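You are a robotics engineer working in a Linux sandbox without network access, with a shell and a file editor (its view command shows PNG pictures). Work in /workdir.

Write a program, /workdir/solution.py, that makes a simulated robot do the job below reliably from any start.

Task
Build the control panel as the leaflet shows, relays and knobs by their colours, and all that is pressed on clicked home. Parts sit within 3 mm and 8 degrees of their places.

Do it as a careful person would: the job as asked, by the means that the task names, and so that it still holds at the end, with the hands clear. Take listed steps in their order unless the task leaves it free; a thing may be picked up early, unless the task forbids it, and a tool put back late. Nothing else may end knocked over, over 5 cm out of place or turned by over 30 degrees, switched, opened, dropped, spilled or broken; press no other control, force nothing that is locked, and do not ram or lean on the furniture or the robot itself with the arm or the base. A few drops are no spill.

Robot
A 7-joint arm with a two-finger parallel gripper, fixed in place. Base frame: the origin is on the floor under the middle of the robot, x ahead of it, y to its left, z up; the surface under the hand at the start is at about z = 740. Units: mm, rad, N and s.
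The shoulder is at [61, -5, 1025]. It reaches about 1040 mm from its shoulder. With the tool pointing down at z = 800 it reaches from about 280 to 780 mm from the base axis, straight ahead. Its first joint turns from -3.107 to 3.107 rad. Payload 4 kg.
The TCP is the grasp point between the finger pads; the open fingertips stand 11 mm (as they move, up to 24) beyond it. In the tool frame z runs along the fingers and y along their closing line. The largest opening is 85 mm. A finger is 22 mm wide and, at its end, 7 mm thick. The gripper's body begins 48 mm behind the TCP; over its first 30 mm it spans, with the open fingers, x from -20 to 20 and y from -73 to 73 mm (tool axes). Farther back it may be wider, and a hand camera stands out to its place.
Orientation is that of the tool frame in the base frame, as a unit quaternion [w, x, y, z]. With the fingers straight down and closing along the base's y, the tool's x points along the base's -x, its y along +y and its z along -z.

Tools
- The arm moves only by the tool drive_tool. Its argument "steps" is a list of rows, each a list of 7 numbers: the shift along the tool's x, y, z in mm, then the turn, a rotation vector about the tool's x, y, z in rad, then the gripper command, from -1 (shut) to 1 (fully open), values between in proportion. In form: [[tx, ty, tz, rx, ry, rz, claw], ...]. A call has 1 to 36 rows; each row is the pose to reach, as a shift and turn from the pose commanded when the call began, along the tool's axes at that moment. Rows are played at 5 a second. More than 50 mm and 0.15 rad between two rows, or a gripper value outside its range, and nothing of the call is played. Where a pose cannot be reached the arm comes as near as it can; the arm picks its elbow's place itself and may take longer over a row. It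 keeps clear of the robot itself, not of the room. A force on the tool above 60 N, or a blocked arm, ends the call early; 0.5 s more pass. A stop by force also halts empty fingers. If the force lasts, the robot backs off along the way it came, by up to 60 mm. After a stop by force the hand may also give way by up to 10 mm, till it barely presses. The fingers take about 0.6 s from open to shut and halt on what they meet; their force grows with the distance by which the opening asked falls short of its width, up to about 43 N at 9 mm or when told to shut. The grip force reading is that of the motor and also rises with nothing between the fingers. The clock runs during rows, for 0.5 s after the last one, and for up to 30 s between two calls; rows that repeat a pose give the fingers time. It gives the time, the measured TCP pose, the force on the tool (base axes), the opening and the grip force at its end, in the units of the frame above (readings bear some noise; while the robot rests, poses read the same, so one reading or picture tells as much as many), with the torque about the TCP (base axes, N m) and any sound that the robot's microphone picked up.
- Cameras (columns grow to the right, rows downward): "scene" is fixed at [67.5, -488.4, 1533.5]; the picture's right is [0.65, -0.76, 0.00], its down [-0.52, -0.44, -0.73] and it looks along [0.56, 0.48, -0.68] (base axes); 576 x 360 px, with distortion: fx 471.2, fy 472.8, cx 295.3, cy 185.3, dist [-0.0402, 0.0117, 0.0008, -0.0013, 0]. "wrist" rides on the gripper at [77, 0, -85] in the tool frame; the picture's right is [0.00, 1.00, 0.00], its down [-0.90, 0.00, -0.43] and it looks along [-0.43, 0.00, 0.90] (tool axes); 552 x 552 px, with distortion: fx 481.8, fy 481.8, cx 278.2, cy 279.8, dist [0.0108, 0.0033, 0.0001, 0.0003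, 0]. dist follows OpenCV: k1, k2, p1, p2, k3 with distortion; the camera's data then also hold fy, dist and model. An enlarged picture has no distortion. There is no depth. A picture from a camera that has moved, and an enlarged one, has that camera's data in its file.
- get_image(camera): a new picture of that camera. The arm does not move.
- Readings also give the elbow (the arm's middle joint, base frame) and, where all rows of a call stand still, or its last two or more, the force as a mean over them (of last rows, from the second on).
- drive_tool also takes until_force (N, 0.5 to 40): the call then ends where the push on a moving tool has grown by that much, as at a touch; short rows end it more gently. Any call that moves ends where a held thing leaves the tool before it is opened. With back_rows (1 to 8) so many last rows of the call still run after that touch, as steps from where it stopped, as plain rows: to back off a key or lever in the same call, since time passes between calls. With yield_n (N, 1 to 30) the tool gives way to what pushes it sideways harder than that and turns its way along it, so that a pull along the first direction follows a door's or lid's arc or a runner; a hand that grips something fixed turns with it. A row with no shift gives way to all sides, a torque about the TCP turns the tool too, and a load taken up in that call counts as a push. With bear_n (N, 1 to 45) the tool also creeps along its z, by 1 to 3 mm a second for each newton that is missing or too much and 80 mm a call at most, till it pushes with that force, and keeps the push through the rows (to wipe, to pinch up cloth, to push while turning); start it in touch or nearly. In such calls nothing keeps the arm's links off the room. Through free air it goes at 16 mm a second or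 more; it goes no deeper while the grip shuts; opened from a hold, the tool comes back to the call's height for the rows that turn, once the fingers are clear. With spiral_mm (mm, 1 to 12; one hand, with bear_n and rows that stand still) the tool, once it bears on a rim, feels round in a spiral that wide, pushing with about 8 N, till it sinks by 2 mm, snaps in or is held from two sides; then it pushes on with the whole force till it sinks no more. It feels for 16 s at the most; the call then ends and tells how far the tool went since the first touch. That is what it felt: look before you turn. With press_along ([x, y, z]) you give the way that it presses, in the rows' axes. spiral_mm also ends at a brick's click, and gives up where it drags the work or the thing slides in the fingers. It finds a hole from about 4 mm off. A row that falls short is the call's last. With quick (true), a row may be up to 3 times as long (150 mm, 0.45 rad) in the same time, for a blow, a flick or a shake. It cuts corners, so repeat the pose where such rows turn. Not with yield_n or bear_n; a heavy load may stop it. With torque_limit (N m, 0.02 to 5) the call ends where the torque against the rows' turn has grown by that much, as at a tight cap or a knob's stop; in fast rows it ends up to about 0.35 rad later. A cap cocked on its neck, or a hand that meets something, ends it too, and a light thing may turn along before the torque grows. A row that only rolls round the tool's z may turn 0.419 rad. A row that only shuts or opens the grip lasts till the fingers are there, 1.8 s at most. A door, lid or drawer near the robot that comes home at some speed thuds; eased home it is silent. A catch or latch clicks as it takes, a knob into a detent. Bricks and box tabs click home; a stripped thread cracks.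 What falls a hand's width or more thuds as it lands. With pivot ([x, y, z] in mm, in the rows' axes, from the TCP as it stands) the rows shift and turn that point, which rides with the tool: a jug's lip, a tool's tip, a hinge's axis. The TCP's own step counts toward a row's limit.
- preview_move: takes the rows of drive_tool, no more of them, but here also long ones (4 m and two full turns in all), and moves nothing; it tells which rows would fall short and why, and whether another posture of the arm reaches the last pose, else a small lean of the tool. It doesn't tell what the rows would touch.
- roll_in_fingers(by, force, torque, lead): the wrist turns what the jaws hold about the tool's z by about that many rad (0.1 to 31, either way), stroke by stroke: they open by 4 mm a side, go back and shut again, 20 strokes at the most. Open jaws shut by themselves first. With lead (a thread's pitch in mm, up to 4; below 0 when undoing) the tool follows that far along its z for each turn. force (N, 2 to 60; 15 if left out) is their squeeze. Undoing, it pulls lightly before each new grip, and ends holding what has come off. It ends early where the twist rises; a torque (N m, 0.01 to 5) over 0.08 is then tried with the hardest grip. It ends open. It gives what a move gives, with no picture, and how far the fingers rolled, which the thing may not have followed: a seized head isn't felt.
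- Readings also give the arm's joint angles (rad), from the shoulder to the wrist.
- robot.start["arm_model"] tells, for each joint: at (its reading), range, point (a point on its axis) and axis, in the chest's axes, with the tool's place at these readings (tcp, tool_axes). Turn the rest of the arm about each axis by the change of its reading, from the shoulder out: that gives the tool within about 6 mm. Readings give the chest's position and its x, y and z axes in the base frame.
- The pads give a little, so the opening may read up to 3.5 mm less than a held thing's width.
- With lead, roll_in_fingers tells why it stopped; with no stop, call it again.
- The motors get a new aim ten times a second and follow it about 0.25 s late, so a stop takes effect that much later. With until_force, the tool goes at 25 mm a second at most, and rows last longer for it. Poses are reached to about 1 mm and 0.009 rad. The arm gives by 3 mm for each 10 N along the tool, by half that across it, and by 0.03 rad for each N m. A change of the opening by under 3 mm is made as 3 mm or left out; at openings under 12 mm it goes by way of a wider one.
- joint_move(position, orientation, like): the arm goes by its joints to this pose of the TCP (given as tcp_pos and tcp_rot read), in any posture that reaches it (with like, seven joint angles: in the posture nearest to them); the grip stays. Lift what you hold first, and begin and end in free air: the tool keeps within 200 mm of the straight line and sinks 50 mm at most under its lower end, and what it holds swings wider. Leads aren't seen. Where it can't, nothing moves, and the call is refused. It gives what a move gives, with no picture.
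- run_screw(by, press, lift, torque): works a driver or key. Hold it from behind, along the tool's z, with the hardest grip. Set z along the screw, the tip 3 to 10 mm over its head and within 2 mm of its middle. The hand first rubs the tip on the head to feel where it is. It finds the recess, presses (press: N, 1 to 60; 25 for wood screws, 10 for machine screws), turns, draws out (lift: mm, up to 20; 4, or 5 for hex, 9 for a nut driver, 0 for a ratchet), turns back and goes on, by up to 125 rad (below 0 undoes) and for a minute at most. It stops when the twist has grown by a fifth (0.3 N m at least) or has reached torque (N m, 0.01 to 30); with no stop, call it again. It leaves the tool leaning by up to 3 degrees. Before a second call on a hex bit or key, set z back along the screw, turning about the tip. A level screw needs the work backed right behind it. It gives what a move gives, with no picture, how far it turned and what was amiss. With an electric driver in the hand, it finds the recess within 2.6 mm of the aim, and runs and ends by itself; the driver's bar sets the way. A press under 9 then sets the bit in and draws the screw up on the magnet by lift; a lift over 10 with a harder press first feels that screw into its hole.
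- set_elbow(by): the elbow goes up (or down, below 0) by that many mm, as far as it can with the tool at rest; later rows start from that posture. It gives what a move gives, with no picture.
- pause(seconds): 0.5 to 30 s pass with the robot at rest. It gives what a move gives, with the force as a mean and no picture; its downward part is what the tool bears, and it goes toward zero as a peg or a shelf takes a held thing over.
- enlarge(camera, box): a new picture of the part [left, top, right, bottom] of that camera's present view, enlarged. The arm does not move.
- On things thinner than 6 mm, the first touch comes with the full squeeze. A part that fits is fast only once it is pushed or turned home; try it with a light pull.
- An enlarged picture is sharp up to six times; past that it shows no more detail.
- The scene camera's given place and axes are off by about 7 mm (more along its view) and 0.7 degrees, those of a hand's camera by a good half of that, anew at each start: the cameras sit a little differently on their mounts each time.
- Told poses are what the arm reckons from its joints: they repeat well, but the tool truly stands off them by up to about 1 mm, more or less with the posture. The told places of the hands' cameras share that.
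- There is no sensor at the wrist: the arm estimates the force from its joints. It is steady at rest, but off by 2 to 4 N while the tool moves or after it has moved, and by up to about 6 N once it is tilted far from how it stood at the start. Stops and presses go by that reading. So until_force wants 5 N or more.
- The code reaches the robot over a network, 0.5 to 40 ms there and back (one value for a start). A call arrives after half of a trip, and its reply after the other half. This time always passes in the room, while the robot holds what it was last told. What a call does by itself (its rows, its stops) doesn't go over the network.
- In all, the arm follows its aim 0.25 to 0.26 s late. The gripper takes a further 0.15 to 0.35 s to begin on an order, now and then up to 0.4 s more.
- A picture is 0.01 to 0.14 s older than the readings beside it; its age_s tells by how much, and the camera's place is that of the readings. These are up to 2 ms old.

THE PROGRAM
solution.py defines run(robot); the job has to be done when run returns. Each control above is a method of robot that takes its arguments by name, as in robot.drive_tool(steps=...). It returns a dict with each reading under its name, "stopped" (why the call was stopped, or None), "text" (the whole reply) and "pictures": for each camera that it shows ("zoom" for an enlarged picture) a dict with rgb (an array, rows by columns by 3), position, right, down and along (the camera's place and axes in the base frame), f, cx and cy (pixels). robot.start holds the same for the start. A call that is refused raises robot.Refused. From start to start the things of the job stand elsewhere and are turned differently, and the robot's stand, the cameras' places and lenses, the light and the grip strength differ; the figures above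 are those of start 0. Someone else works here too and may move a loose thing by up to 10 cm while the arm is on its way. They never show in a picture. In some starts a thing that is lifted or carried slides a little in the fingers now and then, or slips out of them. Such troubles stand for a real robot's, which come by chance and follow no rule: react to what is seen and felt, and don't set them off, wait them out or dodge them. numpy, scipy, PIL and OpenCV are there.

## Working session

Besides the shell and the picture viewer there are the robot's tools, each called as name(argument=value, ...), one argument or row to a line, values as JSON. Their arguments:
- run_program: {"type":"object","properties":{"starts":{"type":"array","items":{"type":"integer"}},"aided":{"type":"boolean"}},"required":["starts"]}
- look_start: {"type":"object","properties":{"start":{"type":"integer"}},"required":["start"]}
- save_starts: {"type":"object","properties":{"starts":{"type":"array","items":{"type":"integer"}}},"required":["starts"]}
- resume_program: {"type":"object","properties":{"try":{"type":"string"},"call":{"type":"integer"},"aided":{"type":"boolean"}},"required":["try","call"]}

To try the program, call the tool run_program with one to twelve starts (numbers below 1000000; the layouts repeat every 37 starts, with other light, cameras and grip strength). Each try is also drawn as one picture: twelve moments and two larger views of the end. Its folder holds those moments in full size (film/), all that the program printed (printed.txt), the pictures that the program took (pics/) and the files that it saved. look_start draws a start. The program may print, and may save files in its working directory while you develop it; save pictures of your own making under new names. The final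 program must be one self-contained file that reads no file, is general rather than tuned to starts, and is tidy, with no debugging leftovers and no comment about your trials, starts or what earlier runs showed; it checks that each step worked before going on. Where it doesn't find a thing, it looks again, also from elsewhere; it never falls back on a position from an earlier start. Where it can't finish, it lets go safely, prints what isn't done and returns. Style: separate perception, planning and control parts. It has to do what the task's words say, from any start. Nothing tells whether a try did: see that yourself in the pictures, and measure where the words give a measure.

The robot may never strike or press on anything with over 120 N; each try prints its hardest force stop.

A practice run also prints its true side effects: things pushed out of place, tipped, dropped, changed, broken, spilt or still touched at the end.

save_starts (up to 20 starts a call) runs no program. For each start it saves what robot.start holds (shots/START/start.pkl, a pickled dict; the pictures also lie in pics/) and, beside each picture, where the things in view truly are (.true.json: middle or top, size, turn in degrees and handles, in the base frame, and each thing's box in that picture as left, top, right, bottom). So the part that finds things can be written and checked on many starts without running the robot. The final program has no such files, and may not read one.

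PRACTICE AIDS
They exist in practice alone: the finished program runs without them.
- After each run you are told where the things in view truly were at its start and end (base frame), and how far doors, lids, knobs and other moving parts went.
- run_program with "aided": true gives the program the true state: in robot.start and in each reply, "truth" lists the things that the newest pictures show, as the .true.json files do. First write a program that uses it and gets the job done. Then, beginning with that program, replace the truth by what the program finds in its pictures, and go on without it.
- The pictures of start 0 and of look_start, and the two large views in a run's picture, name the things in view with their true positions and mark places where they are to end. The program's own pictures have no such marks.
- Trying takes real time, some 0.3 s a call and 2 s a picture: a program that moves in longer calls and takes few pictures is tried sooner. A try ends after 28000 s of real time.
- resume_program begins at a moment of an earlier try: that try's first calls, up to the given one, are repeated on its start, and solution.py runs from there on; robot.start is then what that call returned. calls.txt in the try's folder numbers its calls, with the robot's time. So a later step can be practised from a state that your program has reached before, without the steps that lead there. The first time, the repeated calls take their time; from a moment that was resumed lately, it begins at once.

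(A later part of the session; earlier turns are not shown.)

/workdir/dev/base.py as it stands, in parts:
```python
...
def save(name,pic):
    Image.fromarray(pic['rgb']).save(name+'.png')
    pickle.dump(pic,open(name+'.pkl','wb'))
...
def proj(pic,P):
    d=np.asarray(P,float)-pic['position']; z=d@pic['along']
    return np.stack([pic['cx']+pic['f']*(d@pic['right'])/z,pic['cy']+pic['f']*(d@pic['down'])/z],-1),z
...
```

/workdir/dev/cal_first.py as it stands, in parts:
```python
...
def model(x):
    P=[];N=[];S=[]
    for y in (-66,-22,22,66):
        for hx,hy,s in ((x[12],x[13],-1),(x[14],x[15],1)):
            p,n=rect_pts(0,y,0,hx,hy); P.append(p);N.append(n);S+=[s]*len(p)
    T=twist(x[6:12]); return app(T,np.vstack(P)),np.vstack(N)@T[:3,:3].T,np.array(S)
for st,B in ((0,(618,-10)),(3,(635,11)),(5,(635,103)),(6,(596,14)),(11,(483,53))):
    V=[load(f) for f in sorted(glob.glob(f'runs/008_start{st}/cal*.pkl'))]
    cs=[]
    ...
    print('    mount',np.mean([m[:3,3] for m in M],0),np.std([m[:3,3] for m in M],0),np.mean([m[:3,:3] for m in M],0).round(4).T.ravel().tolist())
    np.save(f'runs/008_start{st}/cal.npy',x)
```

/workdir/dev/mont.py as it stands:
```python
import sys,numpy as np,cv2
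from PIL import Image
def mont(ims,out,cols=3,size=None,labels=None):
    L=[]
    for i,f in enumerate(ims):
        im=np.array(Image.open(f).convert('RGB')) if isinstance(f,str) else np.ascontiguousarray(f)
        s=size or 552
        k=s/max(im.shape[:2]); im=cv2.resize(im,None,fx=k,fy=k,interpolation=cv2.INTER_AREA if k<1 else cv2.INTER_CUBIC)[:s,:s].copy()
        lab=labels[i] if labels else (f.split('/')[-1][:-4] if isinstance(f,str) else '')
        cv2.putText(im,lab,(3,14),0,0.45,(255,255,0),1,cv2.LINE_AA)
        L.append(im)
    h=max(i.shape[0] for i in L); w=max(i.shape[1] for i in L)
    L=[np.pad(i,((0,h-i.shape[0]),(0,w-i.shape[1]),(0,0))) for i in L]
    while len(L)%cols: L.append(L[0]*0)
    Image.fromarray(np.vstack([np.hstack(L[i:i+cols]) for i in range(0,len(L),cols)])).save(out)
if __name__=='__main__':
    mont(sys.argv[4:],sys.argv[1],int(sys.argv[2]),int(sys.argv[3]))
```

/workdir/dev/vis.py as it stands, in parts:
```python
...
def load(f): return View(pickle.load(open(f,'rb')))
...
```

View /workdir/view/a.png

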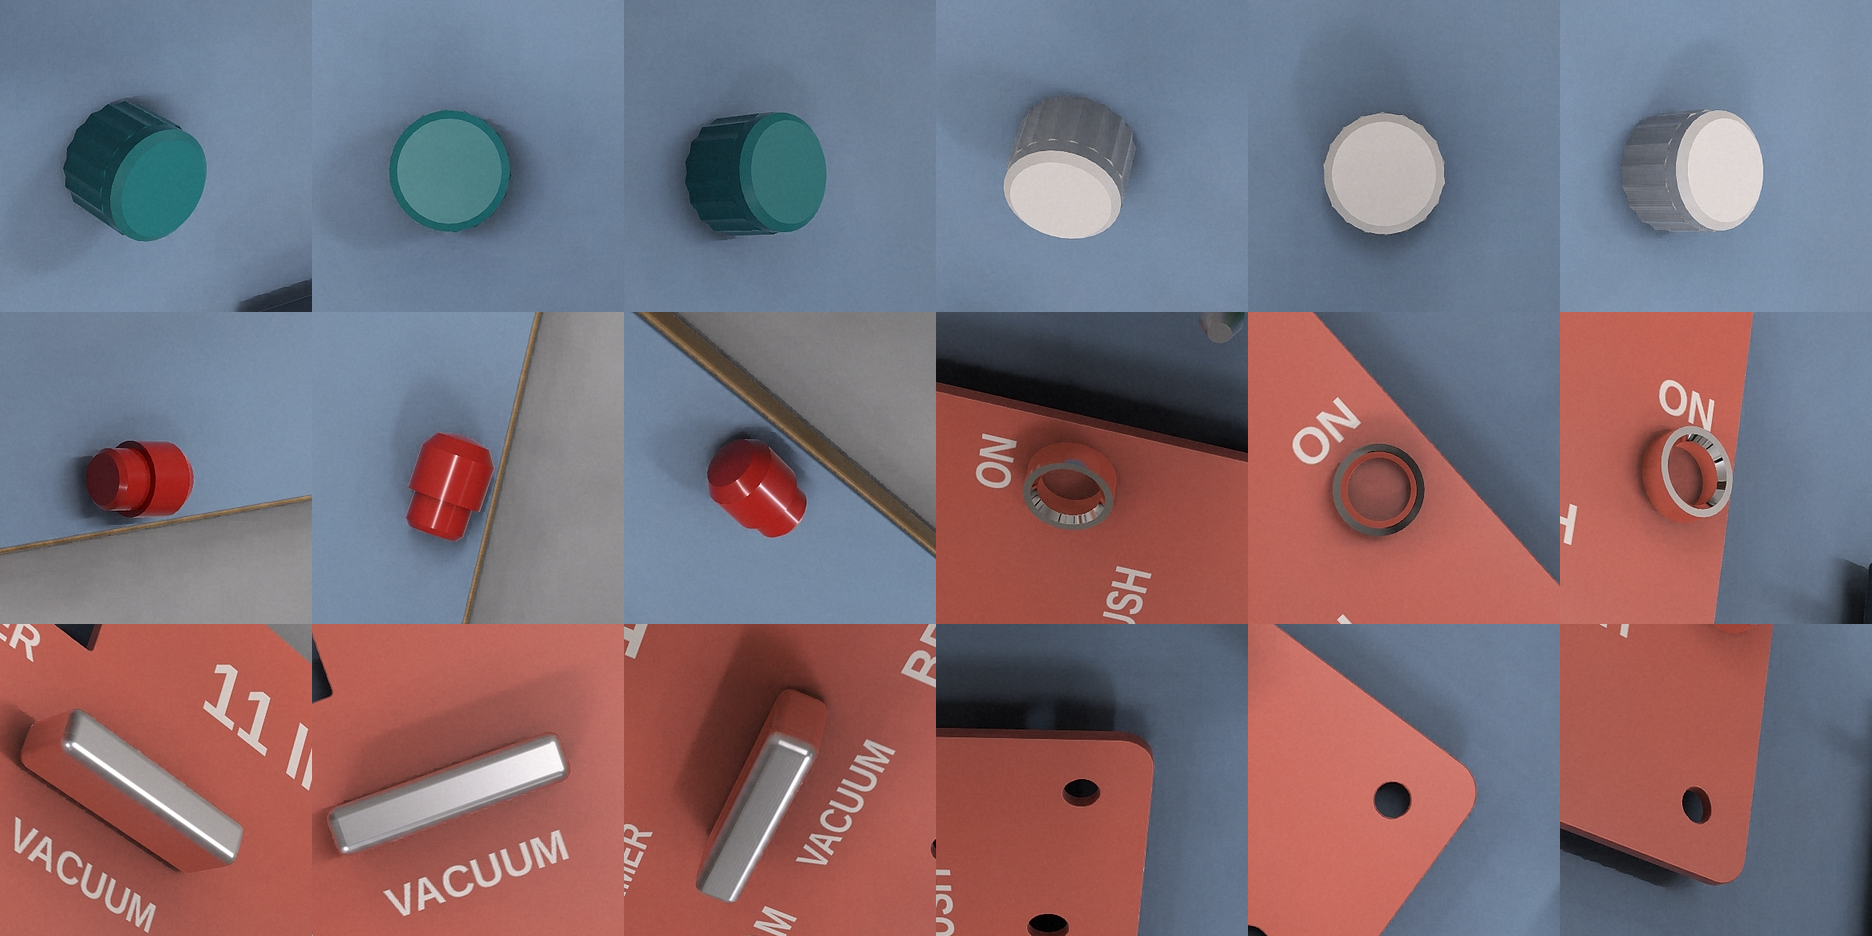

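```bash
cd /workdir && mkdir -p src && cat > src/a_geometry.py <<'EOF'
"""Builds the control panel that the leaflet shows.

The file has five parts: geometry, the catalogue of the kit, perception, planning and control.
Lengths are in mm, angles in rad and forces in N. A pose is a 4 x 4 matrix.
"""
import itertools
from dataclasses import dataclass, field

import cv2
import numpy as np
from scipy.optimize import least_squares, linear_sum_assignment
from scipy.spatial import ConvexHull
from scipy.spatial.transform import Rotation

# ======================================================================================
# Geometry
# ======================================================================================

X, Y, Z = np.eye(3)
CORNERS = np.array(list(itertools.product((-1.0, 1.0), repeat=3)))
inv = np.linalg.inv
norm = np.linalg.norm


class Trouble(Exception):
    """A step did not go as it should."""


def unit(v):
    return v / norm(v, axis=-1, keepdims=True)


def turn(vector):
    """The rotation matrix of a rotation vector."""
    return Rotation.from_rotvec(vector).as_matrix()


def turn_of(matrix):
    """The rotation vector of a rotation matrix or of a pose."""
    return Rotation.from_matrix(matrix[..., :3, :3]).as_rotvec()


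def swing(a, b):
    """The shortest rotation that takes the direction a to the direction b."""
    axis = np.cross(a, b)
    return turn(axis * np.arctan2(norm(axis), a @ b) / max(norm(axis), 1e-12))


def pose(rotation=np.eye(3), at=(0, 0, 0)):
    rotation, at = np.asarray(rotation), np.asarray(at, float)
    result = np.zeros(np.broadcast_shapes(rotation.shape[:-2], at.shape[:-1]) + (4, 4))
    result[..., :3, :3], result[..., :3, 3], result[..., 3, 3] = rotation, at, 1
    return result


def twist(six):
    """The pose of a shift followed by a rotation vector."""
    return pose(turn(six[3:]), six[:3])


def shifted(frame, by):
    return pose(at=by) @ frame


def apply(frame, points):
    return np.asarray(points, float) @ frame[:3, :3].T + frame[:3, 3]


def heading(angle):
    return np.stack([np.cos(angle), np.sin(angle), np.zeros_like(angle)], -1)


def angles(count, span=2 * np.pi):
    return np.arange(count) * span / count


def grid(xs, ys, zs=(0.0,)):
    return np.stack(np.meshgrid(xs, ys, zs, indexing="ij"), -1).reshape(-1, 3).astype(float)


class Boxes:
    """A set of oriented boxes."""

    def __init__(self, frames=(), halves=()):
        self.frames = np.array(frames, float).reshape(-1, 4, 4)
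        self.halves = np.array(halves, float).reshape(-1, 3)

    @classmethod
    def spanning(cls, *spans):
        """Upright boxes, each given as (x0, x1, y0, y1, z0, z1)."""
        spans = np.array(spans, float).reshape(-1, 3, 2)
        return cls(pose(at=spans.mean(2)), abs(spans[..., 1] - spans[..., 0]) / 2)

    def __add__(self, other):
        return Boxes(np.concatenate([self.frames, other.frames]), np.concatenate([self.halves, other.halves]))

    def __getitem__(self, which):
        return Boxes(self.frames[which], self.halves[which])

    def moved(self, frame):
        return Boxes(frame @ self.frames, self.halves)

    def grown(self, by):
        return Boxes(self.frames, self.halves + by)

    def corners(self):
        return (CORNERS * self.halves[:, None]) @ self.frames[:, :3, :3].swapaxes(1, 2) + self.frames[:, None, :3, 3]

    def clearance(self, frames, others, enough=25.0):
        """For each of the frames and each box moved by it: its gap to the others, up to `enough`."""
        mine = frames[:, None] @ self.frames
        gaps = np.full(mine.shape[:2], float(enough))
        radii = norm(self.halves, axis=1)
        for frame, half in zip(others.frames, others.halves):
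            middles = (mine[..., :3, 3] - frame[:3, 3]) @ frame[:3, :3]
            near = np.nonzero(norm(np.maximum(abs(middles) - half, 0), axis=-1) - radii < gaps)
            if len(near[0]):
                axes = mine[near][:, :3, :3].swapaxes(1, 2) @ frame[:3, :3]
                gaps[near] = np.minimum(gaps[near], separation(middles[near], axes, self.halves[near[1]], half))
        return gaps

    def hide(self, points, eye):
        """Which of the points the boxes hide from the eye."""
        start = (points - self.frames[:, None, :3, 3]) @ self.frames[:, :3, :3]
        along = (eye - points) @ self.frames[:, :3, :3] + 1e-9
        a, b = (self.halves[:, None] - start) / along, (-self.halves[:, None] - start) / along
        return (np.minimum(a, b).max(2).clip(0) < np.maximum(a, b).min(2).clip(None, 1)).any(0)


def separation(middles, axes, halves, half):
    """The gap between oriented boxes and an upright box at the origin, by separating axes."""
    own = np.broadcast_to(np.eye(3), axes.shape)
    crossed = np.cross(axes[:, :, None], own[:, None]).reshape(-1, 9, 3)
    tests = unit(np.concatenate([own, axes, crossed], 1) + 1e-9)
    reach = (abs(tests @ axes.swapaxes(1, 2)) * halves[:, None]).sum(2) + abs(tests) @ half
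    return (abs((tests * middles[:, None]).sum(2)) - reach).max(1)


class Solid:
    """A union of convex pieces, with sample points along its edges."""

    def __init__(self, *pieces, spacing=1.6):
        self.vertices = np.vstack(pieces)
        self.faces, samples = [], []
        for vertices in pieces:
            hull = ConvexHull(vertices)
            self.faces.append(np.unique(hull.equations.round(5), axis=0))
            for face, k in np.ndindex(hull.neighbors.shape):
                other = hull.neighbors[face, k]
                first, second = hull.equations[[face, other], :3]
                if other > face and first @ second < 0.9995:
                    a, b = vertices[np.delete(hull.simplices[face], k)]
                    count = round(norm(b - a) / spacing + 0.05)
                    samples += [(a + (b - a) * (i + 0.5) / count, unit(b - a), first, second) for i in range(count)]
        self.points, self.tangents, self.first, self.second = np.array(samples).swapaxes(0, 1)
        self.outward = unit(self.first + self.second)
        self.sharp = (self.first * self.second).sum(1) < 0.9

    @classmethod
    def block(cls, half, bevel):
        return cls(np.vstack([CORNERS * (np.array(half) - bevel * (1 - axis)) for axis in np.eye(3)]), spacing=2.0)

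    @classmethod
    def turned(cls, *profiles):
        """A solid of revolution; each convex piece is a list of (radius, height)."""
        return cls(*[np.vstack([r * heading(angles(28)) + z * Z for r, z in profile]) for profile in profiles])

    def crossings(self, points, eye):
        """Whether the sight line through each point meets the solid before it, and anywhere."""
        before, anywhere = np.zeros((2, len(points)), bool)
        for faces in self.faces:
            slope = (eye - points) @ faces[:, :3].T + 1e-9
            at = -(points @ faces[:, :3].T + faces[:, 3]) / slope
            enter, leave = np.where(slope < 0, at, -np.inf).max(1), np.where(slope > 0, at, np.inf).min(1)
            anywhere |= enter < leave
            before |= (enter < leave) & (leave > 0)
        return before, anywhere

    def edges(self, eye):
        """The edge points that the eye sees: places, tangents, outward normals, and which are outline."""
        sight = eye - self.points
        first, second = (self.first * sight).sum(1) > 0, (self.second * sight).sum(1) > 0
        seen = np.flatnonzero((first != second) | (first & self.sharp))
        outline = (first != second)[seen]
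        if len(self.faces) > 1:
            hidden, backed = self.crossings(self.points[seen] + 0.1 * self.outward[seen], eye)
            seen, outline = seen[~hidden], (outline & ~backed)[~hidden]
        return self.points[seen], self.tangents[seen], self.outward[seen], outline


class Marks:
    """Edges of level faces that stand out in one mix of the colour channels."""

    def __init__(self, mix, *loops, far_only=False):
        self.mix, self.far_only = np.array(mix, np.float32), far_only
        self.points, self.outward = np.concatenate(loops, 1)
        self.tangents = np.cross(Z, self.outward)

    def edges(self, eye):
        facing = (self.outward * unit(eye - self.points)).sum(1)
        seen = facing < (0.03 if self.far_only else 1)
        return self.points[seen], self.tangents[seen], self.outward[seen], np.ones(seen.sum(), bool)


def circle(x, y, z, radius, side=1, count=24):
    """Points and normals of a level circle; `side` is -1 round a hole."""
    normals = heading(angles(count))
    return np.array([radius * normals + [x, y, z], side * normals])


def rectangle(x, y, z, half_x, half_y, side=1, corner=2.5, spacing=3.0):
    """Points and normals of a level rectangle without its corners; `side` is -1 round a hole."""
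    samples = []
    for normal, out, along, half in ((X, half_x, Y, half_y), (Y, half_y, X, half_x)):
        for sign, s in itertools.product((1, -1), np.linspace(corner - half, half - corner, int(2 * half / spacing))):
            samples.append((sign * out * normal + s * along + [x, y, z], side * sign * normal))
    return np.array(samples).swapaxes(0, 1)


EOF
cat > src/c_vision.py <<'EOF'
# ======================================================================================
# Perception: pictures and model fitting
# ======================================================================================

class View:
    """An undistorted picture and the pose of its camera."""

    def __init__(self, picture, mount=np.eye(4), screens=Boxes()):
        self.focal = picture["f"]
        self.matrix = np.array([[self.focal, 0, picture["cx"]], [0, picture.get("fy", self.focal), picture["cy"]], Z])
        self.rgb = picture["rgb"]
        self.size = np.array(self.rgb.shape[1::-1])
        if picture.get("dist") is not None:
            maps = cv2.initUndistortRectifyMap(
                self.matrix, np.array(picture["dist"]), None, self.matrix, self.rgb.shape[1::-1], cv2.CV_32FC1)
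            self.rgb = cv2.remap(self.rgb, *maps, cv2.INTER_CUBIC, borderMode=cv2.BORDER_REPLICATE)
        self.smooth = cv2.GaussianBlur(self.rgb.astype(np.float32), (0, 0), 0.8)
        axes = np.array([picture["right"], picture["down"], picture["along"]]).T
        self.told = pose(turn(turn_of(axes)), picture["position"])
        self.frame = self.told @ mount
        self.screens = screens
        self.white = None

    @property
    def eye(self):
        return self.frame[:3, 3]

    def project(self, points):
        local = (points - self.eye) @ self.frame[:3, :3] @ self.matrix.T
        return local[..., :2] / local[..., 2:].clip(1e-3)

    def rays(self, pixels):
        return unit(np.insert(np.asarray(pixels, float), 2, 1, -1) @ (self.frame[:3, :3] @ inv(self.matrix)).T)

    def on_level(self, pixels, height):
        rays = self.rays(pixels)
        return self.eye + rays * (height - self.eye[2]) / rays[..., 2:].clip(None, -1e-3)

    def pixel_size(self, point):
        return abs((point - self.eye) @ self.frame[:3, 2]) / self.focal

    def frames(self, points, border=3):
        pixels = self.project(points)
        return ((pixels >= border) & (pixels < self.size - border - 1)).all(-1)

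    def shows(self, points):
        return self.frames(points) & ~self.screens.hide(points, self.eye)

    def sample(self, points, image=None):
        """The picture's values where the points appear."""
        image = self.smooth if image is None else image
        pixels = self.project(points).astype(np.float32)
        if not pixels.size:
            return np.zeros(points.shape[:-1] + image.shape[2:], np.float32)
        values = cv2.remap(image, pixels.reshape(len(pixels), -1, 2), None, cv2.INTER_LINEAR,
                           borderMode=cv2.BORDER_REPLICATE)
        return values.reshape(points.shape[:-1] + image.shape[2:])

    def cover(self, boxes):
        """The mask of the pixels that the boxes cover."""
        mask = np.zeros(self.rgb.shape[:2], np.uint8)
        for corners in boxes.corners():
            if ((corners - self.eye) @ self.frame[:3, 2]).min() > 1:
                cv2.fillConvexPoly(mask, cv2.convexHull(self.project(corners).round().astype(np.int32)), 1)
        return mask > 0

    def edges_of(self, model, frame):
        """The model's edge points in view, their outward normals across the sight line, and which are outline."""
        points, tangents, outward, outline = model.edges(apply(inv(frame), self.eye))
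        points = apply(frame, points)
        across = unit(np.cross(tangents @ frame[:3, :3].T, self.eye - points))
        across *= np.where((across * (outward @ frame[:3, :3].T)).sum(1) < 0, -1, 1)[:, None]
        seen = self.shows(points)
        return points[seen], across[seen], outline[seen]

    def find_edges(self, points, across, reach, mix=None):
        """Looks for an edge within reach of each point; gives its distance and its strength."""
        pixel = self.pixel_size(points.mean(0))
        step = max(pixel / 2, reach / 20)
        offsets = np.arange(-int(reach / step) - 3, int(reach / step) + 4) * step
        along = unit(np.cross(across, self.eye - points)) * max(pixel, 0.5)
        lines = points[:, None] + offsets[:, None] * across[:, None]
        profiles = sum(self.sample(lines + k * along[:, None]) for k in (-1, 0, 1)) / 3
        slopes = (profiles[:, :-2] - profiles[:, 2:]) * pixel / (2 * step)
        slopes = norm(slopes, axis=2) / np.sqrt(3) if mix is None else slopes @ mix
        before, here, after = slopes[:, :-2], slopes[:, 1:-1], slopes[:, 2:]
        offsets = offsets[2:-2]
        peaks = np.where((here >= before) & (here >= after), here, 0)
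        best = np.arange(len(points)), (np.sqrt(peaks.clip(0)) / (1 + (offsets / reach) ** 2)).argmax(1)
        bend = np.minimum(before[best] - 2 * here[best] + after[best], -1e-6)
        return offsets[best[1]] + step * (0.5 * (before[best] - after[best]) / bend).clip(-1, 1), peaks[best].clip(0)


FAINT_EDGE = 1.2  # grey levels per pixel
LOOSELY = np.diag([0.1, 0.1, 0.1, 2.0, 2.0, 2.0])


def fit(model, frame, views, reaches, stiffness=LOOSELY):
    """Draws a model onto the edges in the views; `stiffness` ties its shift and turn to the first guess."""
    total = np.zeros(6)
    for reach in reaches:
        slopes, offsets, weights = [], [], []
        for view in views:
            points, across, outline = view.edges_of(model, frame)
            if len(points):
                pixel = view.pixel_size(frame[:3, 3])
                offset, strength = view.find_edges(points, across, max(reach, 1.5 * pixel), getattr(model, "mix", None))
                slopes.append(np.hstack([across, np.cross(points - frame[:3, 3], across)]))
                offsets.append(offset)
                weights.append((strength / FAINT_EDGE - 0.5).clip(0, 2) * np.where(outline, 1, 0.3) / (0.2 + pixel))
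        if not slopes:
            break
        slopes, offsets, weights = np.vstack(slopes), np.concatenate(offsets), np.concatenate(weights)
        change, tie = np.zeros(6), stiffness.T @ stiffness
        for scale in (1.0, 0.5, 0.3, 0.25):
            weighted = slopes.T * weights / (1 + ((offsets - slopes @ change) / (scale * reach)) ** 2)
            change = np.linalg.solve(weighted @ slopes + tie, weighted @ offsets - tie @ total)
        total += change
        frame = pose(turn(change[3:]) @ frame[:3, :3], frame[:3, 3] + change[:3])
    return frame


def edge_support(model, frame, views):
    """The share of the model's edges that the views confirm."""
    confirmed = count = 0.0
    for view in views:
        points, across, outline = view.edges_of(model, frame)
        if len(points):
            tolerance = 0.25 + 0.6 * view.pixel_size(frame[:3, 3])
            offset, strength = view.find_edges(points, across, 3 * tolerance, getattr(model, "mix", None))
            weight = np.where(outline, 1, 0.3)
            close = np.exp(-0.5 * (offset / np.where(outline, tolerance, 1.6 * tolerance)) ** 4)
            confirmed += (weight * close * (strength / FAINT_EDGE - 0.3).clip(0, 1)).sum()
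            count += weight.sum()
    return confirmed / max(count, 10)


EOF
cat > dev/lib.py <<'EOF'
import glob,pickle,sys,time
exec(compile(''.join(open(f).read() for f in sorted(glob.glob('/workdir/src/[a-y]_*.py'))),'src','exec'))
from mont import mont
from PIL import Image
np.set_printoptions(precision=2,suppress=True,linewidth=190)
def L(f): return pickle.load(open(f,'rb'))
def draw(view,model,frame,half=None,size=300,im=None):
    c=view.project(frame[:3,3]); h=(half or 30)/view.pixel_size(frame[:3,3]); k=size/(2*h)
    M=np.array([[k,0,size/2-k*c[0]],[0,k,size/2-k*c[1]]]); im=cv2.warpAffine(view.rgb if im is None else im,M,(size,size),flags=cv2.INTER_CUBIC)
    P,_,o=view.edges_of(model,frame)
    for p,oo in zip(view.project(P)@M[:,:2].T+M[:,2],o): cv2.circle(im,tuple(int(round(x*16)) for x in p),10,(0,255,0) if oo else (255,0,255),-1,cv2.LINE_AA,4)
    return im
EOF
cat > /tmp/c.py <<'EOF'
import sys; sys.path.insert(0,'dev')
from lib import *
RIMS=Marks([0.6,0.1,0.3],*[rectangle(-6,y,26,15.6,12.6) for y in (-66,-22,22,66)],*[rectangle(-6,y,26,13.55,10.55,-1) for y in (-66,-22,22,66)],*[circle(-44,y,26.8,8.1) for y in (-55,0,55)],rectangle(0.9,0,12.9,62,113,-1,6,5))
for st,B in ((0,(633,7)),(3,(633,7)),(5,(633,107)),(6,(583,7)),(11,(483,57))):
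    V=[View(L(f)) for f in sorted(glob.glob(f'runs/008_start{st}/cal*.pkl'))]
    S=[]
    for v in V:
        c=[fit(RIMS,pose(at=[*B,750]+d),[v],(3,2,1.5,1,0.7,0.7),np.diag([.1,.1,.1,20,20,20])) for d in grid([-4,-2,0,2,4],[-4,-2,0,2,4])]
        s=[edge_support(RIMS,T,[v]) for T in c]; S.append(inv(v.told)@c[np.argmax(s)])
    def r(x):
        D=[inv(twist(x[6:])@pose(at=[0,0,25]))@v.told@twist(x[:6])@s@pose(at=[0,0,25]) for v,s in zip(V,S)]
        return np.array([np.r_[d[:3,3]/0.3,turn_of(d)/0.0015] for d in D])
    s=least_squares(lambda x:r(x).ravel(),np.r_[np.zeros(6),B,750,0,0,0],loss='soft_l1'); print(st,s.x*np.tile([1,1,1,1e3,1e3,1e3],2),r(s.x).std(0))
    np.save(f'runs/008_start{st}/cal.npy',s.x)
EOF
python3 /tmp/c.py
```

```text
0 [  2.33  -0.28  -0.84   2.59  -4.54   1.72 632.79   7.21 750.45  -1.21   0.98   2.34] [0.45 0.23 0.52 0.8  0.36 0.28]
3 [ -3.98   0.89  -3.34  -1.98  -2.74  -0.83 632.8    8.15 749.98  -0.93   0.97   3.54] [0.25 0.41 0.79 1.17 1.32 0.41]
5 [  0.38  -1.48  -3.85  -0.85  -2.48  -4.59 633.14 107.21 750.13  -1.6    0.04   2.93] [0.45 0.46 0.42 0.82 1.16 0.39]
6 [  3.88  -1.78  -3.87   1.52   2.44  -1.   583.45   7.24 750.07  -1.19  -0.78   0.99] [0.47 0.35 0.49 0.53 0.81 0.23]
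11 [  0.85  -0.99  11.7    0.02   3.07  -3.88 482.06  57.28 751.24  -1.12   3.55   4.63] [ 0.66  3.21  7.12  8.24 13.82  1.04]
```

```bash
cd /workdir && cat >> /tmp/c.py <<'EOF'
print(r(s.x)); print([ (L(f)['q'],L(f)['age_s']) for f in sorted(glob.glob(f'runs/008_start{st}/cal*.pkl'))]); print([edge_support(RIMS,v.told@T,[v]) for v,T in zip(V,S)])
mont([draw(v,RIMS,v.told@T,140,380) for v,T in zip(V,S)],'view/a.png',5,380)
EOF
sed -i 's/for st,B in .*/for st,B in ((11,(483,57)),):/' /tmp/c.py; python3 /tmp/c.py
```

```text
11 [  0.85  -0.99  11.7    0.02   3.07  -3.88 482.06  57.28 751.24  -1.12   3.55   4.63] [ 0.66  3.21  7.12  8.24 13.82  1.04]
[[  0.52  -1.9    1.09  -1.36  -1.89   0.74]
 [  0.14   0.6    0.05  -0.15   0.73  -0.12]
 [  0.33   0.07   0.49   0.55  -0.22   0.05]
 [ -0.11  -0.97  -0.23  -0.61  -0.61   0.43]
 [ -1.33   7.17 -17.43  20.15  33.98  -2.21]]
[([0.642, 0.162, 0.52, 2.239, -0.08, 0.433, -0.073], 0.087), ([1.346, 0.644, 0.75, 1.953, 0.344, 0.817, -0.834], 0.09), ([0.042, 0.361, -0.195, 1.85, 0.154, 0.895, 2.182], 0.1), ([0.759, 0.45, 0.958, 1.897, -0.506, 0.981, -2.068], 0.096), ([-0.499, 0.447, 0.169, 2.166, -1.004, 0.934, 1.339], 0.082)]
[np.float64(0.8808230370267306), np.float64(0.8675180755605504), np.float64(0.9372830427247152), np.float64(0.940418788677211), np.float64(0.6240365563284744)]
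```

View /workdir/view/a.png

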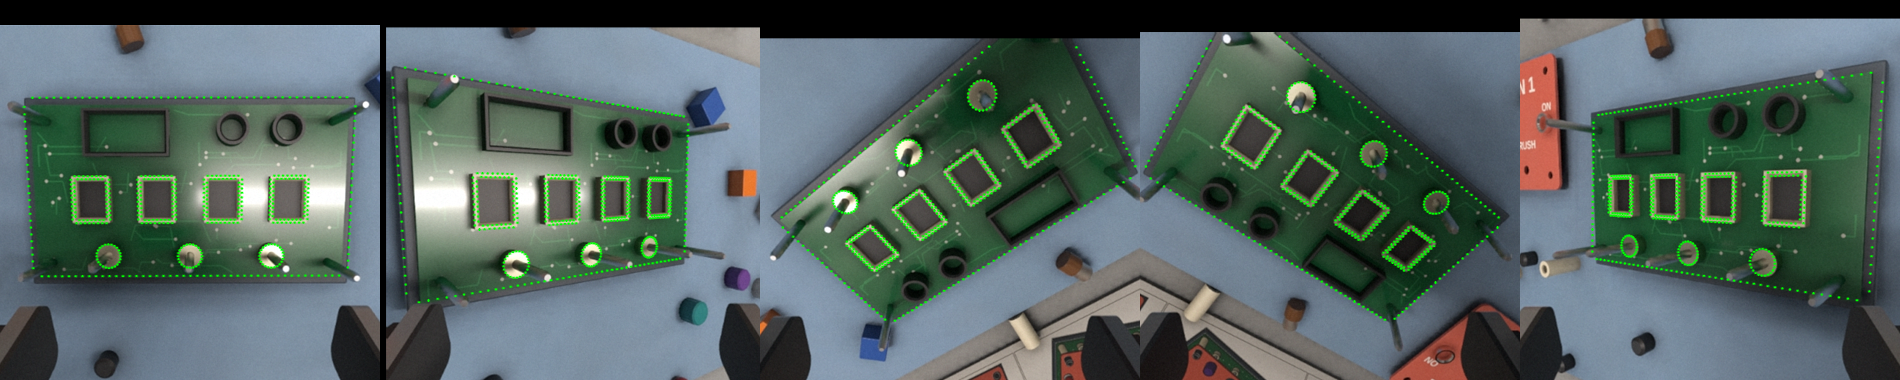

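```bash
cd /workdir && cat >> src/c_vision.py <<'EOF'
def gradients(image, blur):
    image = cv2.GaussianBlur(image, (0, 0), max(blur, 0.5))
    return cv2.Sobel(image, cv2.CV_32F, 1, 0, scale=1 / 8), cv2.Sobel(image, cv2.CV_32F, 0, 1, scale=1 / 8)


def evidence(view, near, region, spread):
    """Four channels for `scan`: the lie of the picture's edges, and the way out of a region (0 to 1)."""
    pixel = view.pixel_size(near)
    gx, gy = gradients(view.smooth, 0.25 / pixel)
    lie = np.dstack([(gx * gx - gy * gy).mean(2), 2 * (gx * gy).mean(2)])
    lie /= norm(lie, axis=2, keepdims=True) + (1.5 * FAINT_EDGE) ** 2
    lie = cv2.GaussianBlur(lie, (0, 0), 0.7 * spread / pixel)
    out = np.dstack(gradients(region.astype(np.float32), spread / pixel)) * np.float32(-2.5 * spread / pixel)
    return np.dstack([lie, out / (norm(out, axis=2, keepdims=True) + 0.5)])


def scan(model, frame, shifts, views, evidences):
    """Tries the model at all shifts from a pose; gives the best score and its pose."""
    scores, count = np.zeros(len(shifts)), 0.0
    for view, channels in zip(views, evidences):
        points, across, outline = view.edges_of(model, frame)
        if len(points):
            c, s = unit(view.project(points + 0.1 * across) - view.project(points)).T
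            weight = np.where(outline, 1, 0.3)
            wanted = np.stack([(c * c - s * s) * weight, 2 * c * s * weight, c * outline, s * outline], -1)
            scores += np.einsum("psc,pc->s", view.sample(points[:, None] + shifts, channels), wanted)
            count += weight.sum()
    return scores.max() / max(count, 10), shifted(frame, shifts[scores.argmax()])


EOF
cat > /tmp/c.py <<'EOF'
import sys; sys.path.insert(0,'dev')
from lib import *
RIMS=Marks([0.6,0.1,0.3],*[rectangle(-6,y,26,15.6,12.6) for y in (-66,-22,22,66)],*[rectangle(-6,y,26,13.55,10.55,-1) for y in (-66,-22,22,66)],*[circle(-44,y,26.8,8.1) for y in (-55,0,55)],rectangle(0.9,0,12.9,62,113,-1,6,5))
for st,B in ((11,(483,57)),):
    V=[View(L(f)) for f in sorted(glob.glob(f'runs/008_start{st}/cal*.pkl'))]
    S=[]
    for v in V:
        T=pose(at=[*B,750]); sc,T=scan(RIMS,T,grid(np.arange(-20,21),np.arange(-20,21)),[v],[evidence(v,T[:3,3],v.smooth@RIMS.mix/100,1.0)])
        T=fit(RIMS,T,[v],(2,1.5,1,0.7,0.7),np.diag([.1,.1,.1,20,20,20])); print(sc,edge_support(RIMS,T,[v]))
        S.append(inv(v.told)@T)
    def r(x):
        D=[inv(twist(x[6:])@pose(at=[0,0,25]))@v.told@twist(x[:6])@s@pose(at=[0,0,25]) for v,s in zip(V,S)]
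        return np.array([np.r_[d[:3,3]/0.3,turn_of(d)/0.0015] for d in D])
    s=least_squares(lambda x:r(x).ravel(),np.r_[np.zeros(6),B,750,0,0,0],loss='soft_l1'); print(st,s.x*np.tile([1,1,1,1e3,1e3,1e3],2),r(s.x).std(0))
    np.save(f'runs/008_start{st}/cal.npy',s.x)
EOF
python3 /tmp/c.py; cp runs/008_start6/cal.npy runs/009_start6/
cat >> dev/lib.py <<'EOF'
def cases(pat='runs/00[89]_start*'):
    for d in sorted(glob.glob(pat)):
        M=twist(np.load(d+'/cal.npy')[:6])
        for i in range(22):
            fs=sorted(glob.glob(f'{d}/part{i}_*.pkl'))
            if fs: yield d[5:],L(fs[0])['thing'],(lambda fs=fs,M=M:[View(L(f),M) for f in fs])
EOF
cat > /tmp/s.py <<'EOF'
import sys; sys.path.insert(0,'dev')
from lib import *
from scipy.optimize import minimize
SH={'fuse':(lambda p:Solid.turned([(p[0]-p[1],-13.5),(p[0],-13.5+p[1]),(p[0],p[2]+.2)],[(p[3],p[2]),(p[3],p[5]-p[4]),(p[3]-p[4],p[5])]),[6.9,1.2,0,8.2,1,13.5]),
'lamp':(lambda p:Solid.turned([(p[0]-p[1],-10),(p[0],-10+p[1]),(p[0],p[2]+.2)],[(p[3],p[2]),(p[3],p[4]),(p[5],p[6])]),[5.8,1.2,-2,7.5,7,5,10]),
'cap':(lambda p:Solid.turned([(p[0],-7.5),(p[0],p[1]),(p[2],p[3])]),[7.8,5,5.8,7.5]),
'knob':(lambda p:Solid.turned([(p[0],-9),(p[0],p[1]),(p[2],p[3])]),[11,7.5,9.5,9]),
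'pillar':(lambda p:Solid.turned([(p[0],-17),(p[0],p[1])]),[7.5,17]),
'yellow':(lambda p:Solid.block(p[:3],p[3]),[12,9,13.5,.5]),
'timer':(lambda p:Solid.block(p[:3],p[3]),[12,25,18,.5])}
ims=[];lab=[]
for name,(mk,p) in SH.items():
    C=[]; m=mk(p)
    for d,t,g in cases():
        if name not in t['name'] or len(C)>=6: continue
        V=g(); c=np.array(t['centre'],float); E=[evidence(v,c,v.smooth[...,0]*0,1.0) for v in V]
        Rs=[np.eye(3),turn(np.pi*X)]+[turn(a*Z)@turn(np.pi/2*(Y if name=='timer' else X)) for a in angles(36)]
        H=sorted([scan(m,pose(R,c),grid(np.arange(-3,3.1,1.5),np.arange(-3,3.1,1.5)),V,E) for R in Rs],key=lambda h:-h[0])[:6]
        F=[fit(m,T,V,(2.5,1.5,1,.6)) for s,T in H]; S=[edge_support(m,T,V) for T in F]; C.append((V,F[np.argmax(S)]))
    def cost(p):
        m=mk(p); tot=[]
        for V,T in C:
            T=fit(m,T,V,(.7,.6))
            for v in V:
                P,A,o=v.edges_of(m,T); off,s=v.find_edges(P,A,0.9); tot.append(np.exp(-.5*(off/.22)**2)*(s/1.2-.3).clip(0,1))
        return -np.concatenate(tot).mean()
    p=np.array(p,float); r=minimize(cost,p,method='Nelder-Mead',options=dict(initial_simplex=np.vstack([p,p+.3*np.eye(len(p))]),maxfev=40*len(p),xatol=.02))
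    m=mk(r.x); print(name,r.x,cost(p),r.fun,[round(edge_support(m,fit(m,T,V,(.7,.6)),V),2) for V,T in C],flush=True)
    V,T=C[0]; T=fit(m,T,V,(.7,.6)); ims+=[draw(v,m,T,32 if name=='timer' else 20) for v in V]
mont(ims[:12]+ims[15:],'view/a.png',6,300)
EOF
time python3 /tmp/s.py
```

```text
0.6938932115920808 0.6075649350871559
0.6911444287615326 0.4048285716927563
0.7629220793018155 0.4823895984335619
0.7546617875389157 0.8463063136339339
0.7305226301241781 0.46079392872090225
11 [  0.76   0.42   0.37  -5.44  -0.1   11.2  479.54  57.52 756.94   0.57  22.96  -9.62] [ 1.47  4.02 15.14  6.95 18.39  1.53]
fuse [ 7.01  1.22  0.38  8.3   0.87 13.31] -0.6053493928991145 -0.6612339781607514 [np.float64(0.87), np.float64(0.94), np.float64(0.58), np.float64(0.58), np.float64(0.93), np.float64(0.93)]
lamp [ 5.98  1.84 -2.44  7.46  6.54  5.55  9.54] -0.5550369214915731 -0.7467603411803178 [np.float64(0.93)]
cap [7.96 5.49 5.54 7.52] -0.5257747197058162 -0.6735520340808511 [np.float64(0.99), np.float64(0.96), np.float64(0.96), np.float64(0.98), np.float64(0.5), np.float64(0.48)]
knob [11.64  7.7   9.18  8.89] -0.46680393901163997 -0.7566909496736145 [np.float64(0.87), np.float64(0.89), np.float64(0.91)]
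pillar [ 7.54 16.76] -0.6713267628529873 -0.6868749657489066 [np.float64(0.95), np.float64(0.97), np.float64(0.88), np.float64(0.96), np.float64(0.54), np.float64(0.6)]
yellow [11.92  9.12 13.44  0.84] -0.6192336005234973 -0.6823354631711586 [np.float64(0.91), np.float64(0.65), np.float64(0.92), np.float64(0.91), np.float64(0.92)]
timer [12.07 24.88 17.91  0.75] -0.5902480257239368 -0.6701460028327489 [np.float64(0.95), np.float64(0.53), np.float64(0.91), np.float64(0.95), np.float64(0.88)]
real	0m53.821s
user	0m53.572s
sys	0m0.323s
```

View /workdir/view/a.png

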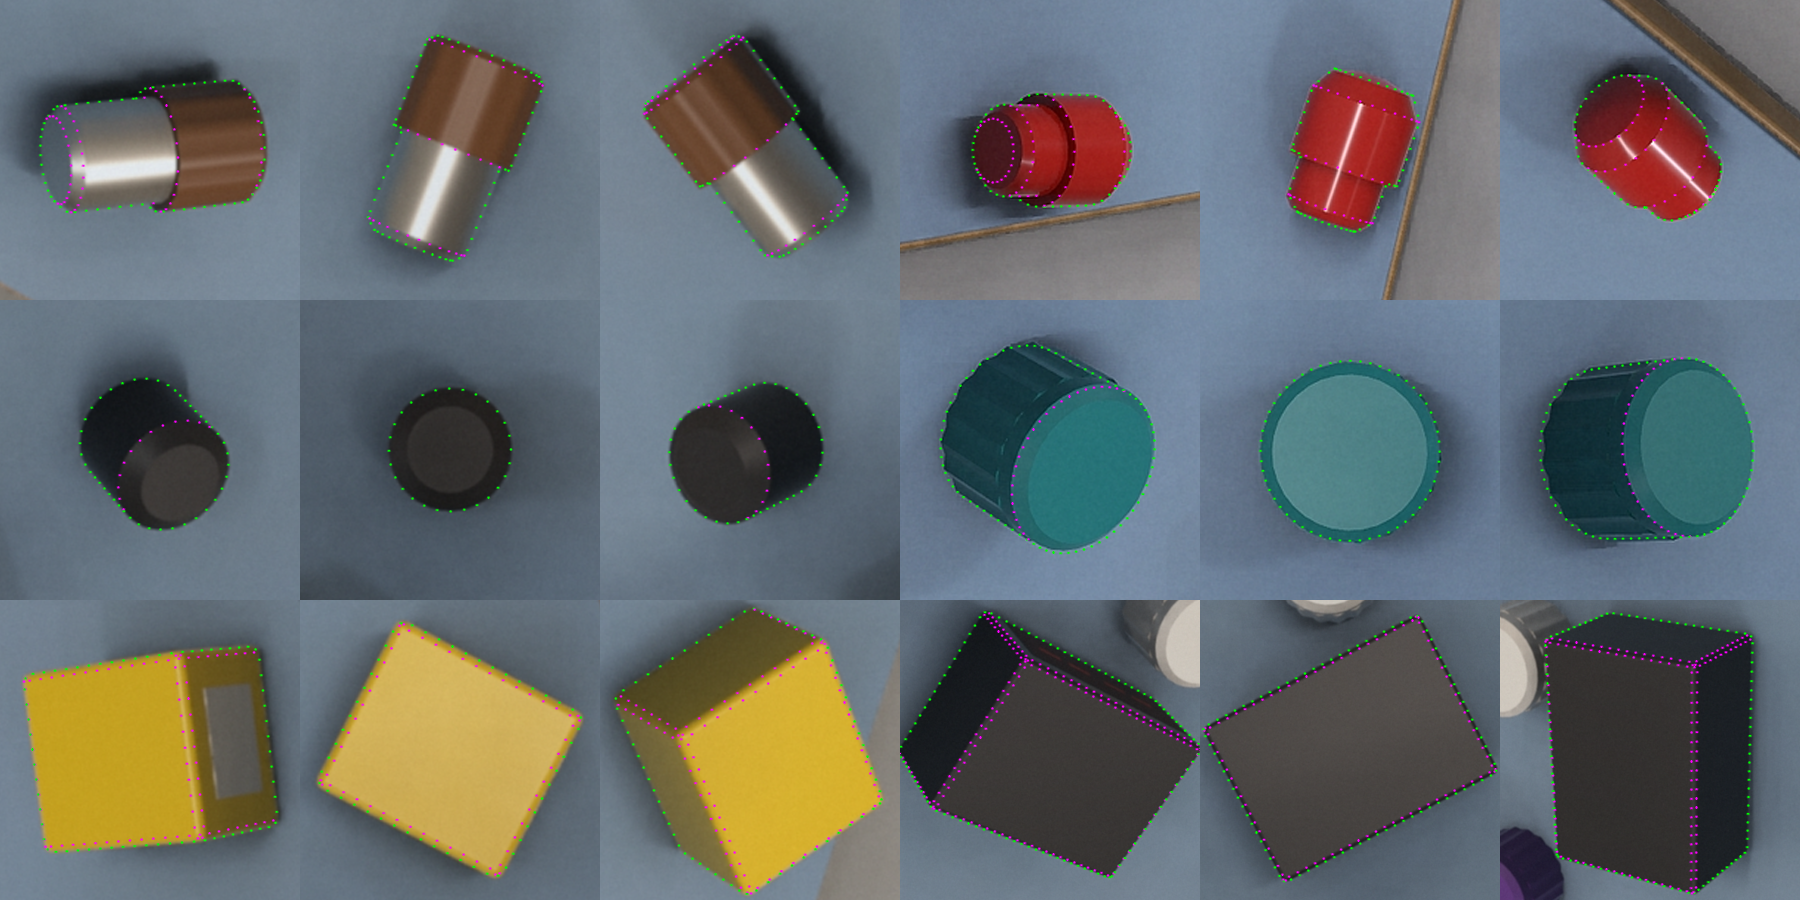

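```bash
cd /workdir && sed -i 's/\.sum(1) < 0.9$/.sum(1) < 0.95/' src/a_geometry.py && cat > src/b_catalogue.py <<'EOF'
# ======================================================================================
# Catalogue of the kit
# A part's frame lies in its middle, with its axes as they are once it is fitted.
# The board's frame lies under its middle on the mat, with x toward the timer's side.
# ======================================================================================

@dataclass(frozen=True, eq=False)
class Kind:
    name: str
    colour: str
    model: object
    half: np.ndarray            # half its extent
    hold: tuple                 # the heights between which the pads bear on it
    round: bool = True
    clicks: bool = True
    entry: float = 8.0          # how far above its seat it first meets the socket or stud
    sunk: float = 0.0           # how much of it, from below, the fingers must leave free


def relay(colour):
    half = np.array([12, 9, 13.5])
    return Kind(f"{colour} relay", colour, Solid.block(half, 0.8), half, (-13, 13), round=False, sunk=10)


def knob(colour):
    model = Solid.turned([(11.7, -9), (11.6, 7.6), (10, 9)])
    return Kind(f"{colour} knob", colour, model, np.array([11.7, 11.7, 9]), (-9, 7), entry=12, sunk=1)


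RELAYS = {colour: relay(colour) for colour in ("orange", "yellow", "blue", "white")}
KNOBS = {colour: knob(colour) for colour in ("white", "teal", "purple")}
FUSE = Kind("fuse carrier", "brown",
            Solid.turned([(5.8, -13.5), (7, -12.3), (7, 0.6)], [(8.3, 0.4), (8.3, 12.5), (7.4, 13.4)]),
            np.array([8.3, 8.3, 13.5]), (0.5, 12.5), entry=12, sunk=13)
TIMER = Kind("timer module", "black", Solid.block((12, 25, 18), 0.8), np.array([12, 25, 18.0]), (-17, 17),
             round=False, sunk=14)
PILLAR = Kind("spacer pillar", "cream", Solid.turned([(7.5, -16.9), (7.5, 16.9)]), np.array([7.5, 7.5, 17]),
              (-17, 17), clicks=False, entry=47, sunk=14)
CAP = Kind("retaining cap", "black", Solid.turned([(8, -7.5), (8, 5.5), (5.6, 7.5)]), np.array([8, 8, 7.5]),
           (-7.5, 5.5), entry=10)
LAMP = Kind("lamp lens", "red",
            Solid.turned([(4.5, -10), (6, -8.5), (6, -2.3)], [(7.5, -2.5), (7.5, 6.6), (5.4, 9.7)]),
            np.array([7.5, 7.5, 10]), (-2.5, 6.6), entry=7, sunk=6)

STUDS = [(x, y) for x in (46, -46) for y in (96, -96)]
RELAY_SOCKETS = [(-6, y) for y in (66, 22, -22, -66)]  # from left to right, as the leaflet draws them
SHAFTS = [(-44, y) for y in (55, 0, -55)]
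FUSE_HOLDERS = [(40, -28), (40, -64)]
TIMER_FRAME, LAMP_RING = (38, 42), (0, -98)
BOARD_TOP, PLATE_TOP, MAT_THICKNESS = 18.0, 55.0, 10.0

BOARD = Marks((0.6, 0.1, 0.3),
              rectangle(0.9, 0, 12.9, 62, 113, side=-1, corner=6, spacing=5),
              *[rectangle(*at, 26, 15.6, 12.6) for at in RELAY_SOCKETS],
              *[rectangle(*at, 26, 13.55, 10.55, side=-1) for at in RELAY_SOCKETS],
              *[circle(*at, 26.8, 8.1) for at in SHAFTS])


def posts(places, half_x, half_y, top, foot=0):
    return Boxes.spanning(*[(x - half_x, x + half_x, y - half_y, y + half_y, foot, top) for x, y in places])


BOARD_BODY = (posts([(0, 0)], 63, 113, 14) + posts([(0, 0)], 57, 107, BOARD_TOP) + posts(STUDS, 3, 3, 65)
              + posts(RELAY_SOCKETS, 15.6, 12.6, 26) + posts(SHAFTS, 7.5, 7.5, 27) + posts(SHAFTS, 3, 3, 67)
              + posts(FUSE_HOLDERS, 9.5, 9.5, 30) + posts([TIMER_FRAME], 15.5, 28.5, 26))

EOF
cat > src/d_scene.py <<'EOF'
# ======================================================================================
# Perception: the board and the hand camera's mount
# ======================================================================================

FIRMLY = np.diag([0.1, 0.1, 0.1, 20.0, 20.0, 20.0])


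def find_marks(marks, guesses, view, radius, depth):
    """Finds a flat thing near one of the guessed poses; gives its pose and its edge support."""
    region = view.smooth @ marks.mix / 100
    middle = guesses[0][:3, 3]
    sight = swing(Z, unit(view.eye - middle))
    for step, count in ((2.5, 3), (1.0, 2)):
        side, deep = np.arange(-radius, radius + 0.1, step), np.arange(-depth, depth + 0.1, 3 * step)
        channels = [evidence(view, middle, region, 0.8 * step)]
        found = [scan(marks, guess, grid(side, side, [d]) @ sight.T, [view], channels) for guess in guesses for d in deep]
        guesses = [frame for _, frame in sorted(found, key=lambda hit: -hit[0])[:count]]
        radius, depth = 3, 3
    fitted = [fit(marks, guess, [view], (3, 2, 1.5, 1, 0.7, 0.7), FIRMLY) for guess in guesses]
    support = [edge_support(marks, frame, [view]) for frame in fitted]
    return fitted[int(np.argmax(support))], max(support)


def solve_mount(views, boards):
    """From the board's pose as each view shows it: the camera's offset on its mount, the board's pose, the misfit."""
    rims = pose(at=25 * Z)
    seen = [inv(view.frame) @ board @ rims for view, board in zip(views, boards)]

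    def misfit(x):
        errors = [inv(boards[0] @ twist(x[6:]) @ rims) @ view.told @ twist(x[:6]) @ s for view, s in zip(views, seen)]
        return np.concatenate([[*e[:3, 3] / 0.3, *turn_of(e) / 0.0015] for e in errors] + [x[:3] / 10])

    found = least_squares(misfit, np.zeros(12), loss="soft_l1")
    return twist(found.x[:6]), boards[0] @ twist(found.x[6:]), found.fun.std()


EOF
cat > /tmp/c.py <<'EOF'
import sys; sys.path.insert(0,'dev')
from lib import *
for st,B in ((0,(618,-10)),(3,(635,11)),(5,(635,103)),(6,(596,14)),(11,(483,53))):
    V=[View(L(f)) for f in sorted(glob.glob(f'runs/008_start{st}/cal*.pkl'))]; t=time.time()
    R=[find_marks(BOARD,[pose(turn(0.03*Z),[*B,750])],v,30,15) for v in V]
    M,T,e=solve_mount(V,[r[0] for r in R]); print(st,np.array([r[1] for r in R]),M[:3,3],T[:3,3],turn_of(T)*1e3,round(e,2),round(time.time()-t,1))
    np.save(f'runs/008_start{st}/cal.npy',np.r_[M[:3,3],turn_of(M),T[:3,3],turn_of(T)])
# faceplate
def plate(p): return Marks((1,-.5,-.5),rectangle(0,0,0,p[0],p[1],corner=10,spacing=4),rectangle(p[2],p[3],0,p[4],p[5],-1),*[circle(a*p[6],b*p[7],0,p[8],-1) for a in (1,-1) for b in (1,-1)],*[circle(p[9],b*p[10],0,p[11],-1) for b in (-1,0,1)],far_only=True)
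p=np.array([62,110,38,42,13.5,26.5,46,96,3.4,-44,55,4.]); C=[]
for d,t,g in cases('runs/008*'):
    if t['name']=='faceplate':
        for v in g():
            T,s=find_marks(plate(p),[pose(at=[*t['centre'][:2],763])],v,5,0); C.append((v,T)); print(t['centre'],T[:3,3],turn_of(T)*1e3,round(s,2))
for it in range(3):
    m=plate(p); A=[];b=[]
    D=np.stack([plate(p+0.01*e).points-m.points if len(plate(p+0.01*e).points)==len(m.points) else m.points-plate(p-0.01*e).points for e in np.eye(12)],-1)*100
    for v,T in C:
        T=fit(m,T,[v],(1,.7),FIRMLY); P,N,_=v.edges_of(m,T); idx=norm(apply(inv(T),P)[:,None]-m.points,axis=2).argmin(1); o,s=v.find_edges(P,N,1.5,m.mix)
        ok=s>3; A.append(np.einsum('pk,pkj->pj',N@T[:3,:3],D[idx])[ok]); b.append(o[ok])
    p=p+least_squares(lambda x:np.vstack(A)@x-np.concatenate(b),np.zeros(12),loss='cauchy',f_scale=.2).x; print(p)
ims=[]
for d,t,g in cases('runs/009*'):
    if t['name']=='ring': ims+=[draw(v,Solid.turned([(8.6,0),(8.6,7)]),pose(at=[643.4,181.2,763]),15) for v in g()]
    if t['name']=='handle': ims+=[draw(v,Solid.block((4.5,24,8),1),pose(at=[643.4,279.2,771]),30) for v in g()]
mont(ims,'view/a.png',6,300)
EOF
python3 /tmp/c.py
```

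```text
0 [0.88 0.83 0.87 0.93 0.95 0.89 0.86] [ 2.35 -0.27 -0.84] [632.8    7.21 750.44] [-1.17  1.08  2.22] 0.47 1.2
3 [0.84 0.85 0.93 0.94 0.94 0.95 0.9 ] [-4.    0.88 -3.34] [632.8    8.15 749.98] [-0.98  1.02  3.74] 0.79 1.2
5 [0.89 0.87 0.95 0.97 0.95 0.94 0.94] [ 0.38 -1.49 -3.86] [633.14 107.21 750.13] [-1.62 -0.    2.98] 0.63 1.2
6 [0.83 0.86 0.9  0.93 0.94 0.89 0.89] [ 3.88 -1.79 -3.87] [583.45   7.24 750.07] [-1.18 -0.77  0.97] 0.5 1.2
11 [0.88 0.87 0.94 0.94 0.91] [ 0.9  -1.38 12.92] [482.39  56.91 750.23] [-1.22  2.87  2.34] 0.57 0.8
[693.0, 279.0, 769.0] [695.09 277.81 760.78] [-13.26  18.05  -6.26] 0.71
[693.0, 279.0, 769.0] [692.7  278.9  763.16] [-5.82  0.64  2.33] 0.71
[693.0, 279.0, 769.0] [692.63 278.98 763.24] [-3.47  0.23  2.53] 0.69
[543.0, 329.0, 769.0] [542.83 329.25 763.3 ] [-1.51  2.08  2.34] 0.69
[543.0, 329.0, 769.0] [542.38 329.03 762.92] [-4.43  3.82  2.25] 0.71
[543.0, 329.0, 769.0] [543.88 328.67 761.85] [-8.84 25.86 -4.1 ] 0.74
[693.0, 279.0, 769.0] [692.6  280.72 763.11] [-3.49 -0.64  3.21] 0.69
[693.0, 279.0, 769.0] [692.63 280.32 763.35] [-2.72  1.15  4.52] 0.71
[693.0, 279.0, 769.0] [694.69 278.68 760.19] [-10.83  18.39  -3.16] 0.71
[693.0, 379.0, 769.0] [692.77 379.59 762.18] [-1.79 -1.09  2.32] 0.69
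[693.0, 379.0, 769.0] [693.08 379.6  762.48] [-2.12  1.13  2.72] 0.71
[693.0, 379.0, 769.0] [695.27 378.8  760.9 ] [-12.49  17.59  -5.65] 0.72
[643.0, 279.0, 769.0] [643.36 279.55 762.33] [-2.71 -0.87  3.5 ] 0.69
[643.0, 279.0, 769.0] [643.37 279.3  762.53] [-2.54  0.09  1.24] 0.7
[643.0, 279.0, 769.0] [645.53 278.68 760.47] [-13.37  14.68  -7.7 ] 0.72
[ 62.   110.    39.46  42.11  13.76  26.56  47.78  96.2    3.12 -43.57  55.1    4.13]
[ 61.99 110.03  39.91  42.16  13.44  26.54  47.97  96.11   3.26 -42.    55.06   3.99]
[ 62.   110.03  39.96  42.11  13.41  26.46  47.99  96.07   3.24 -41.95  55.06   4.06]
```

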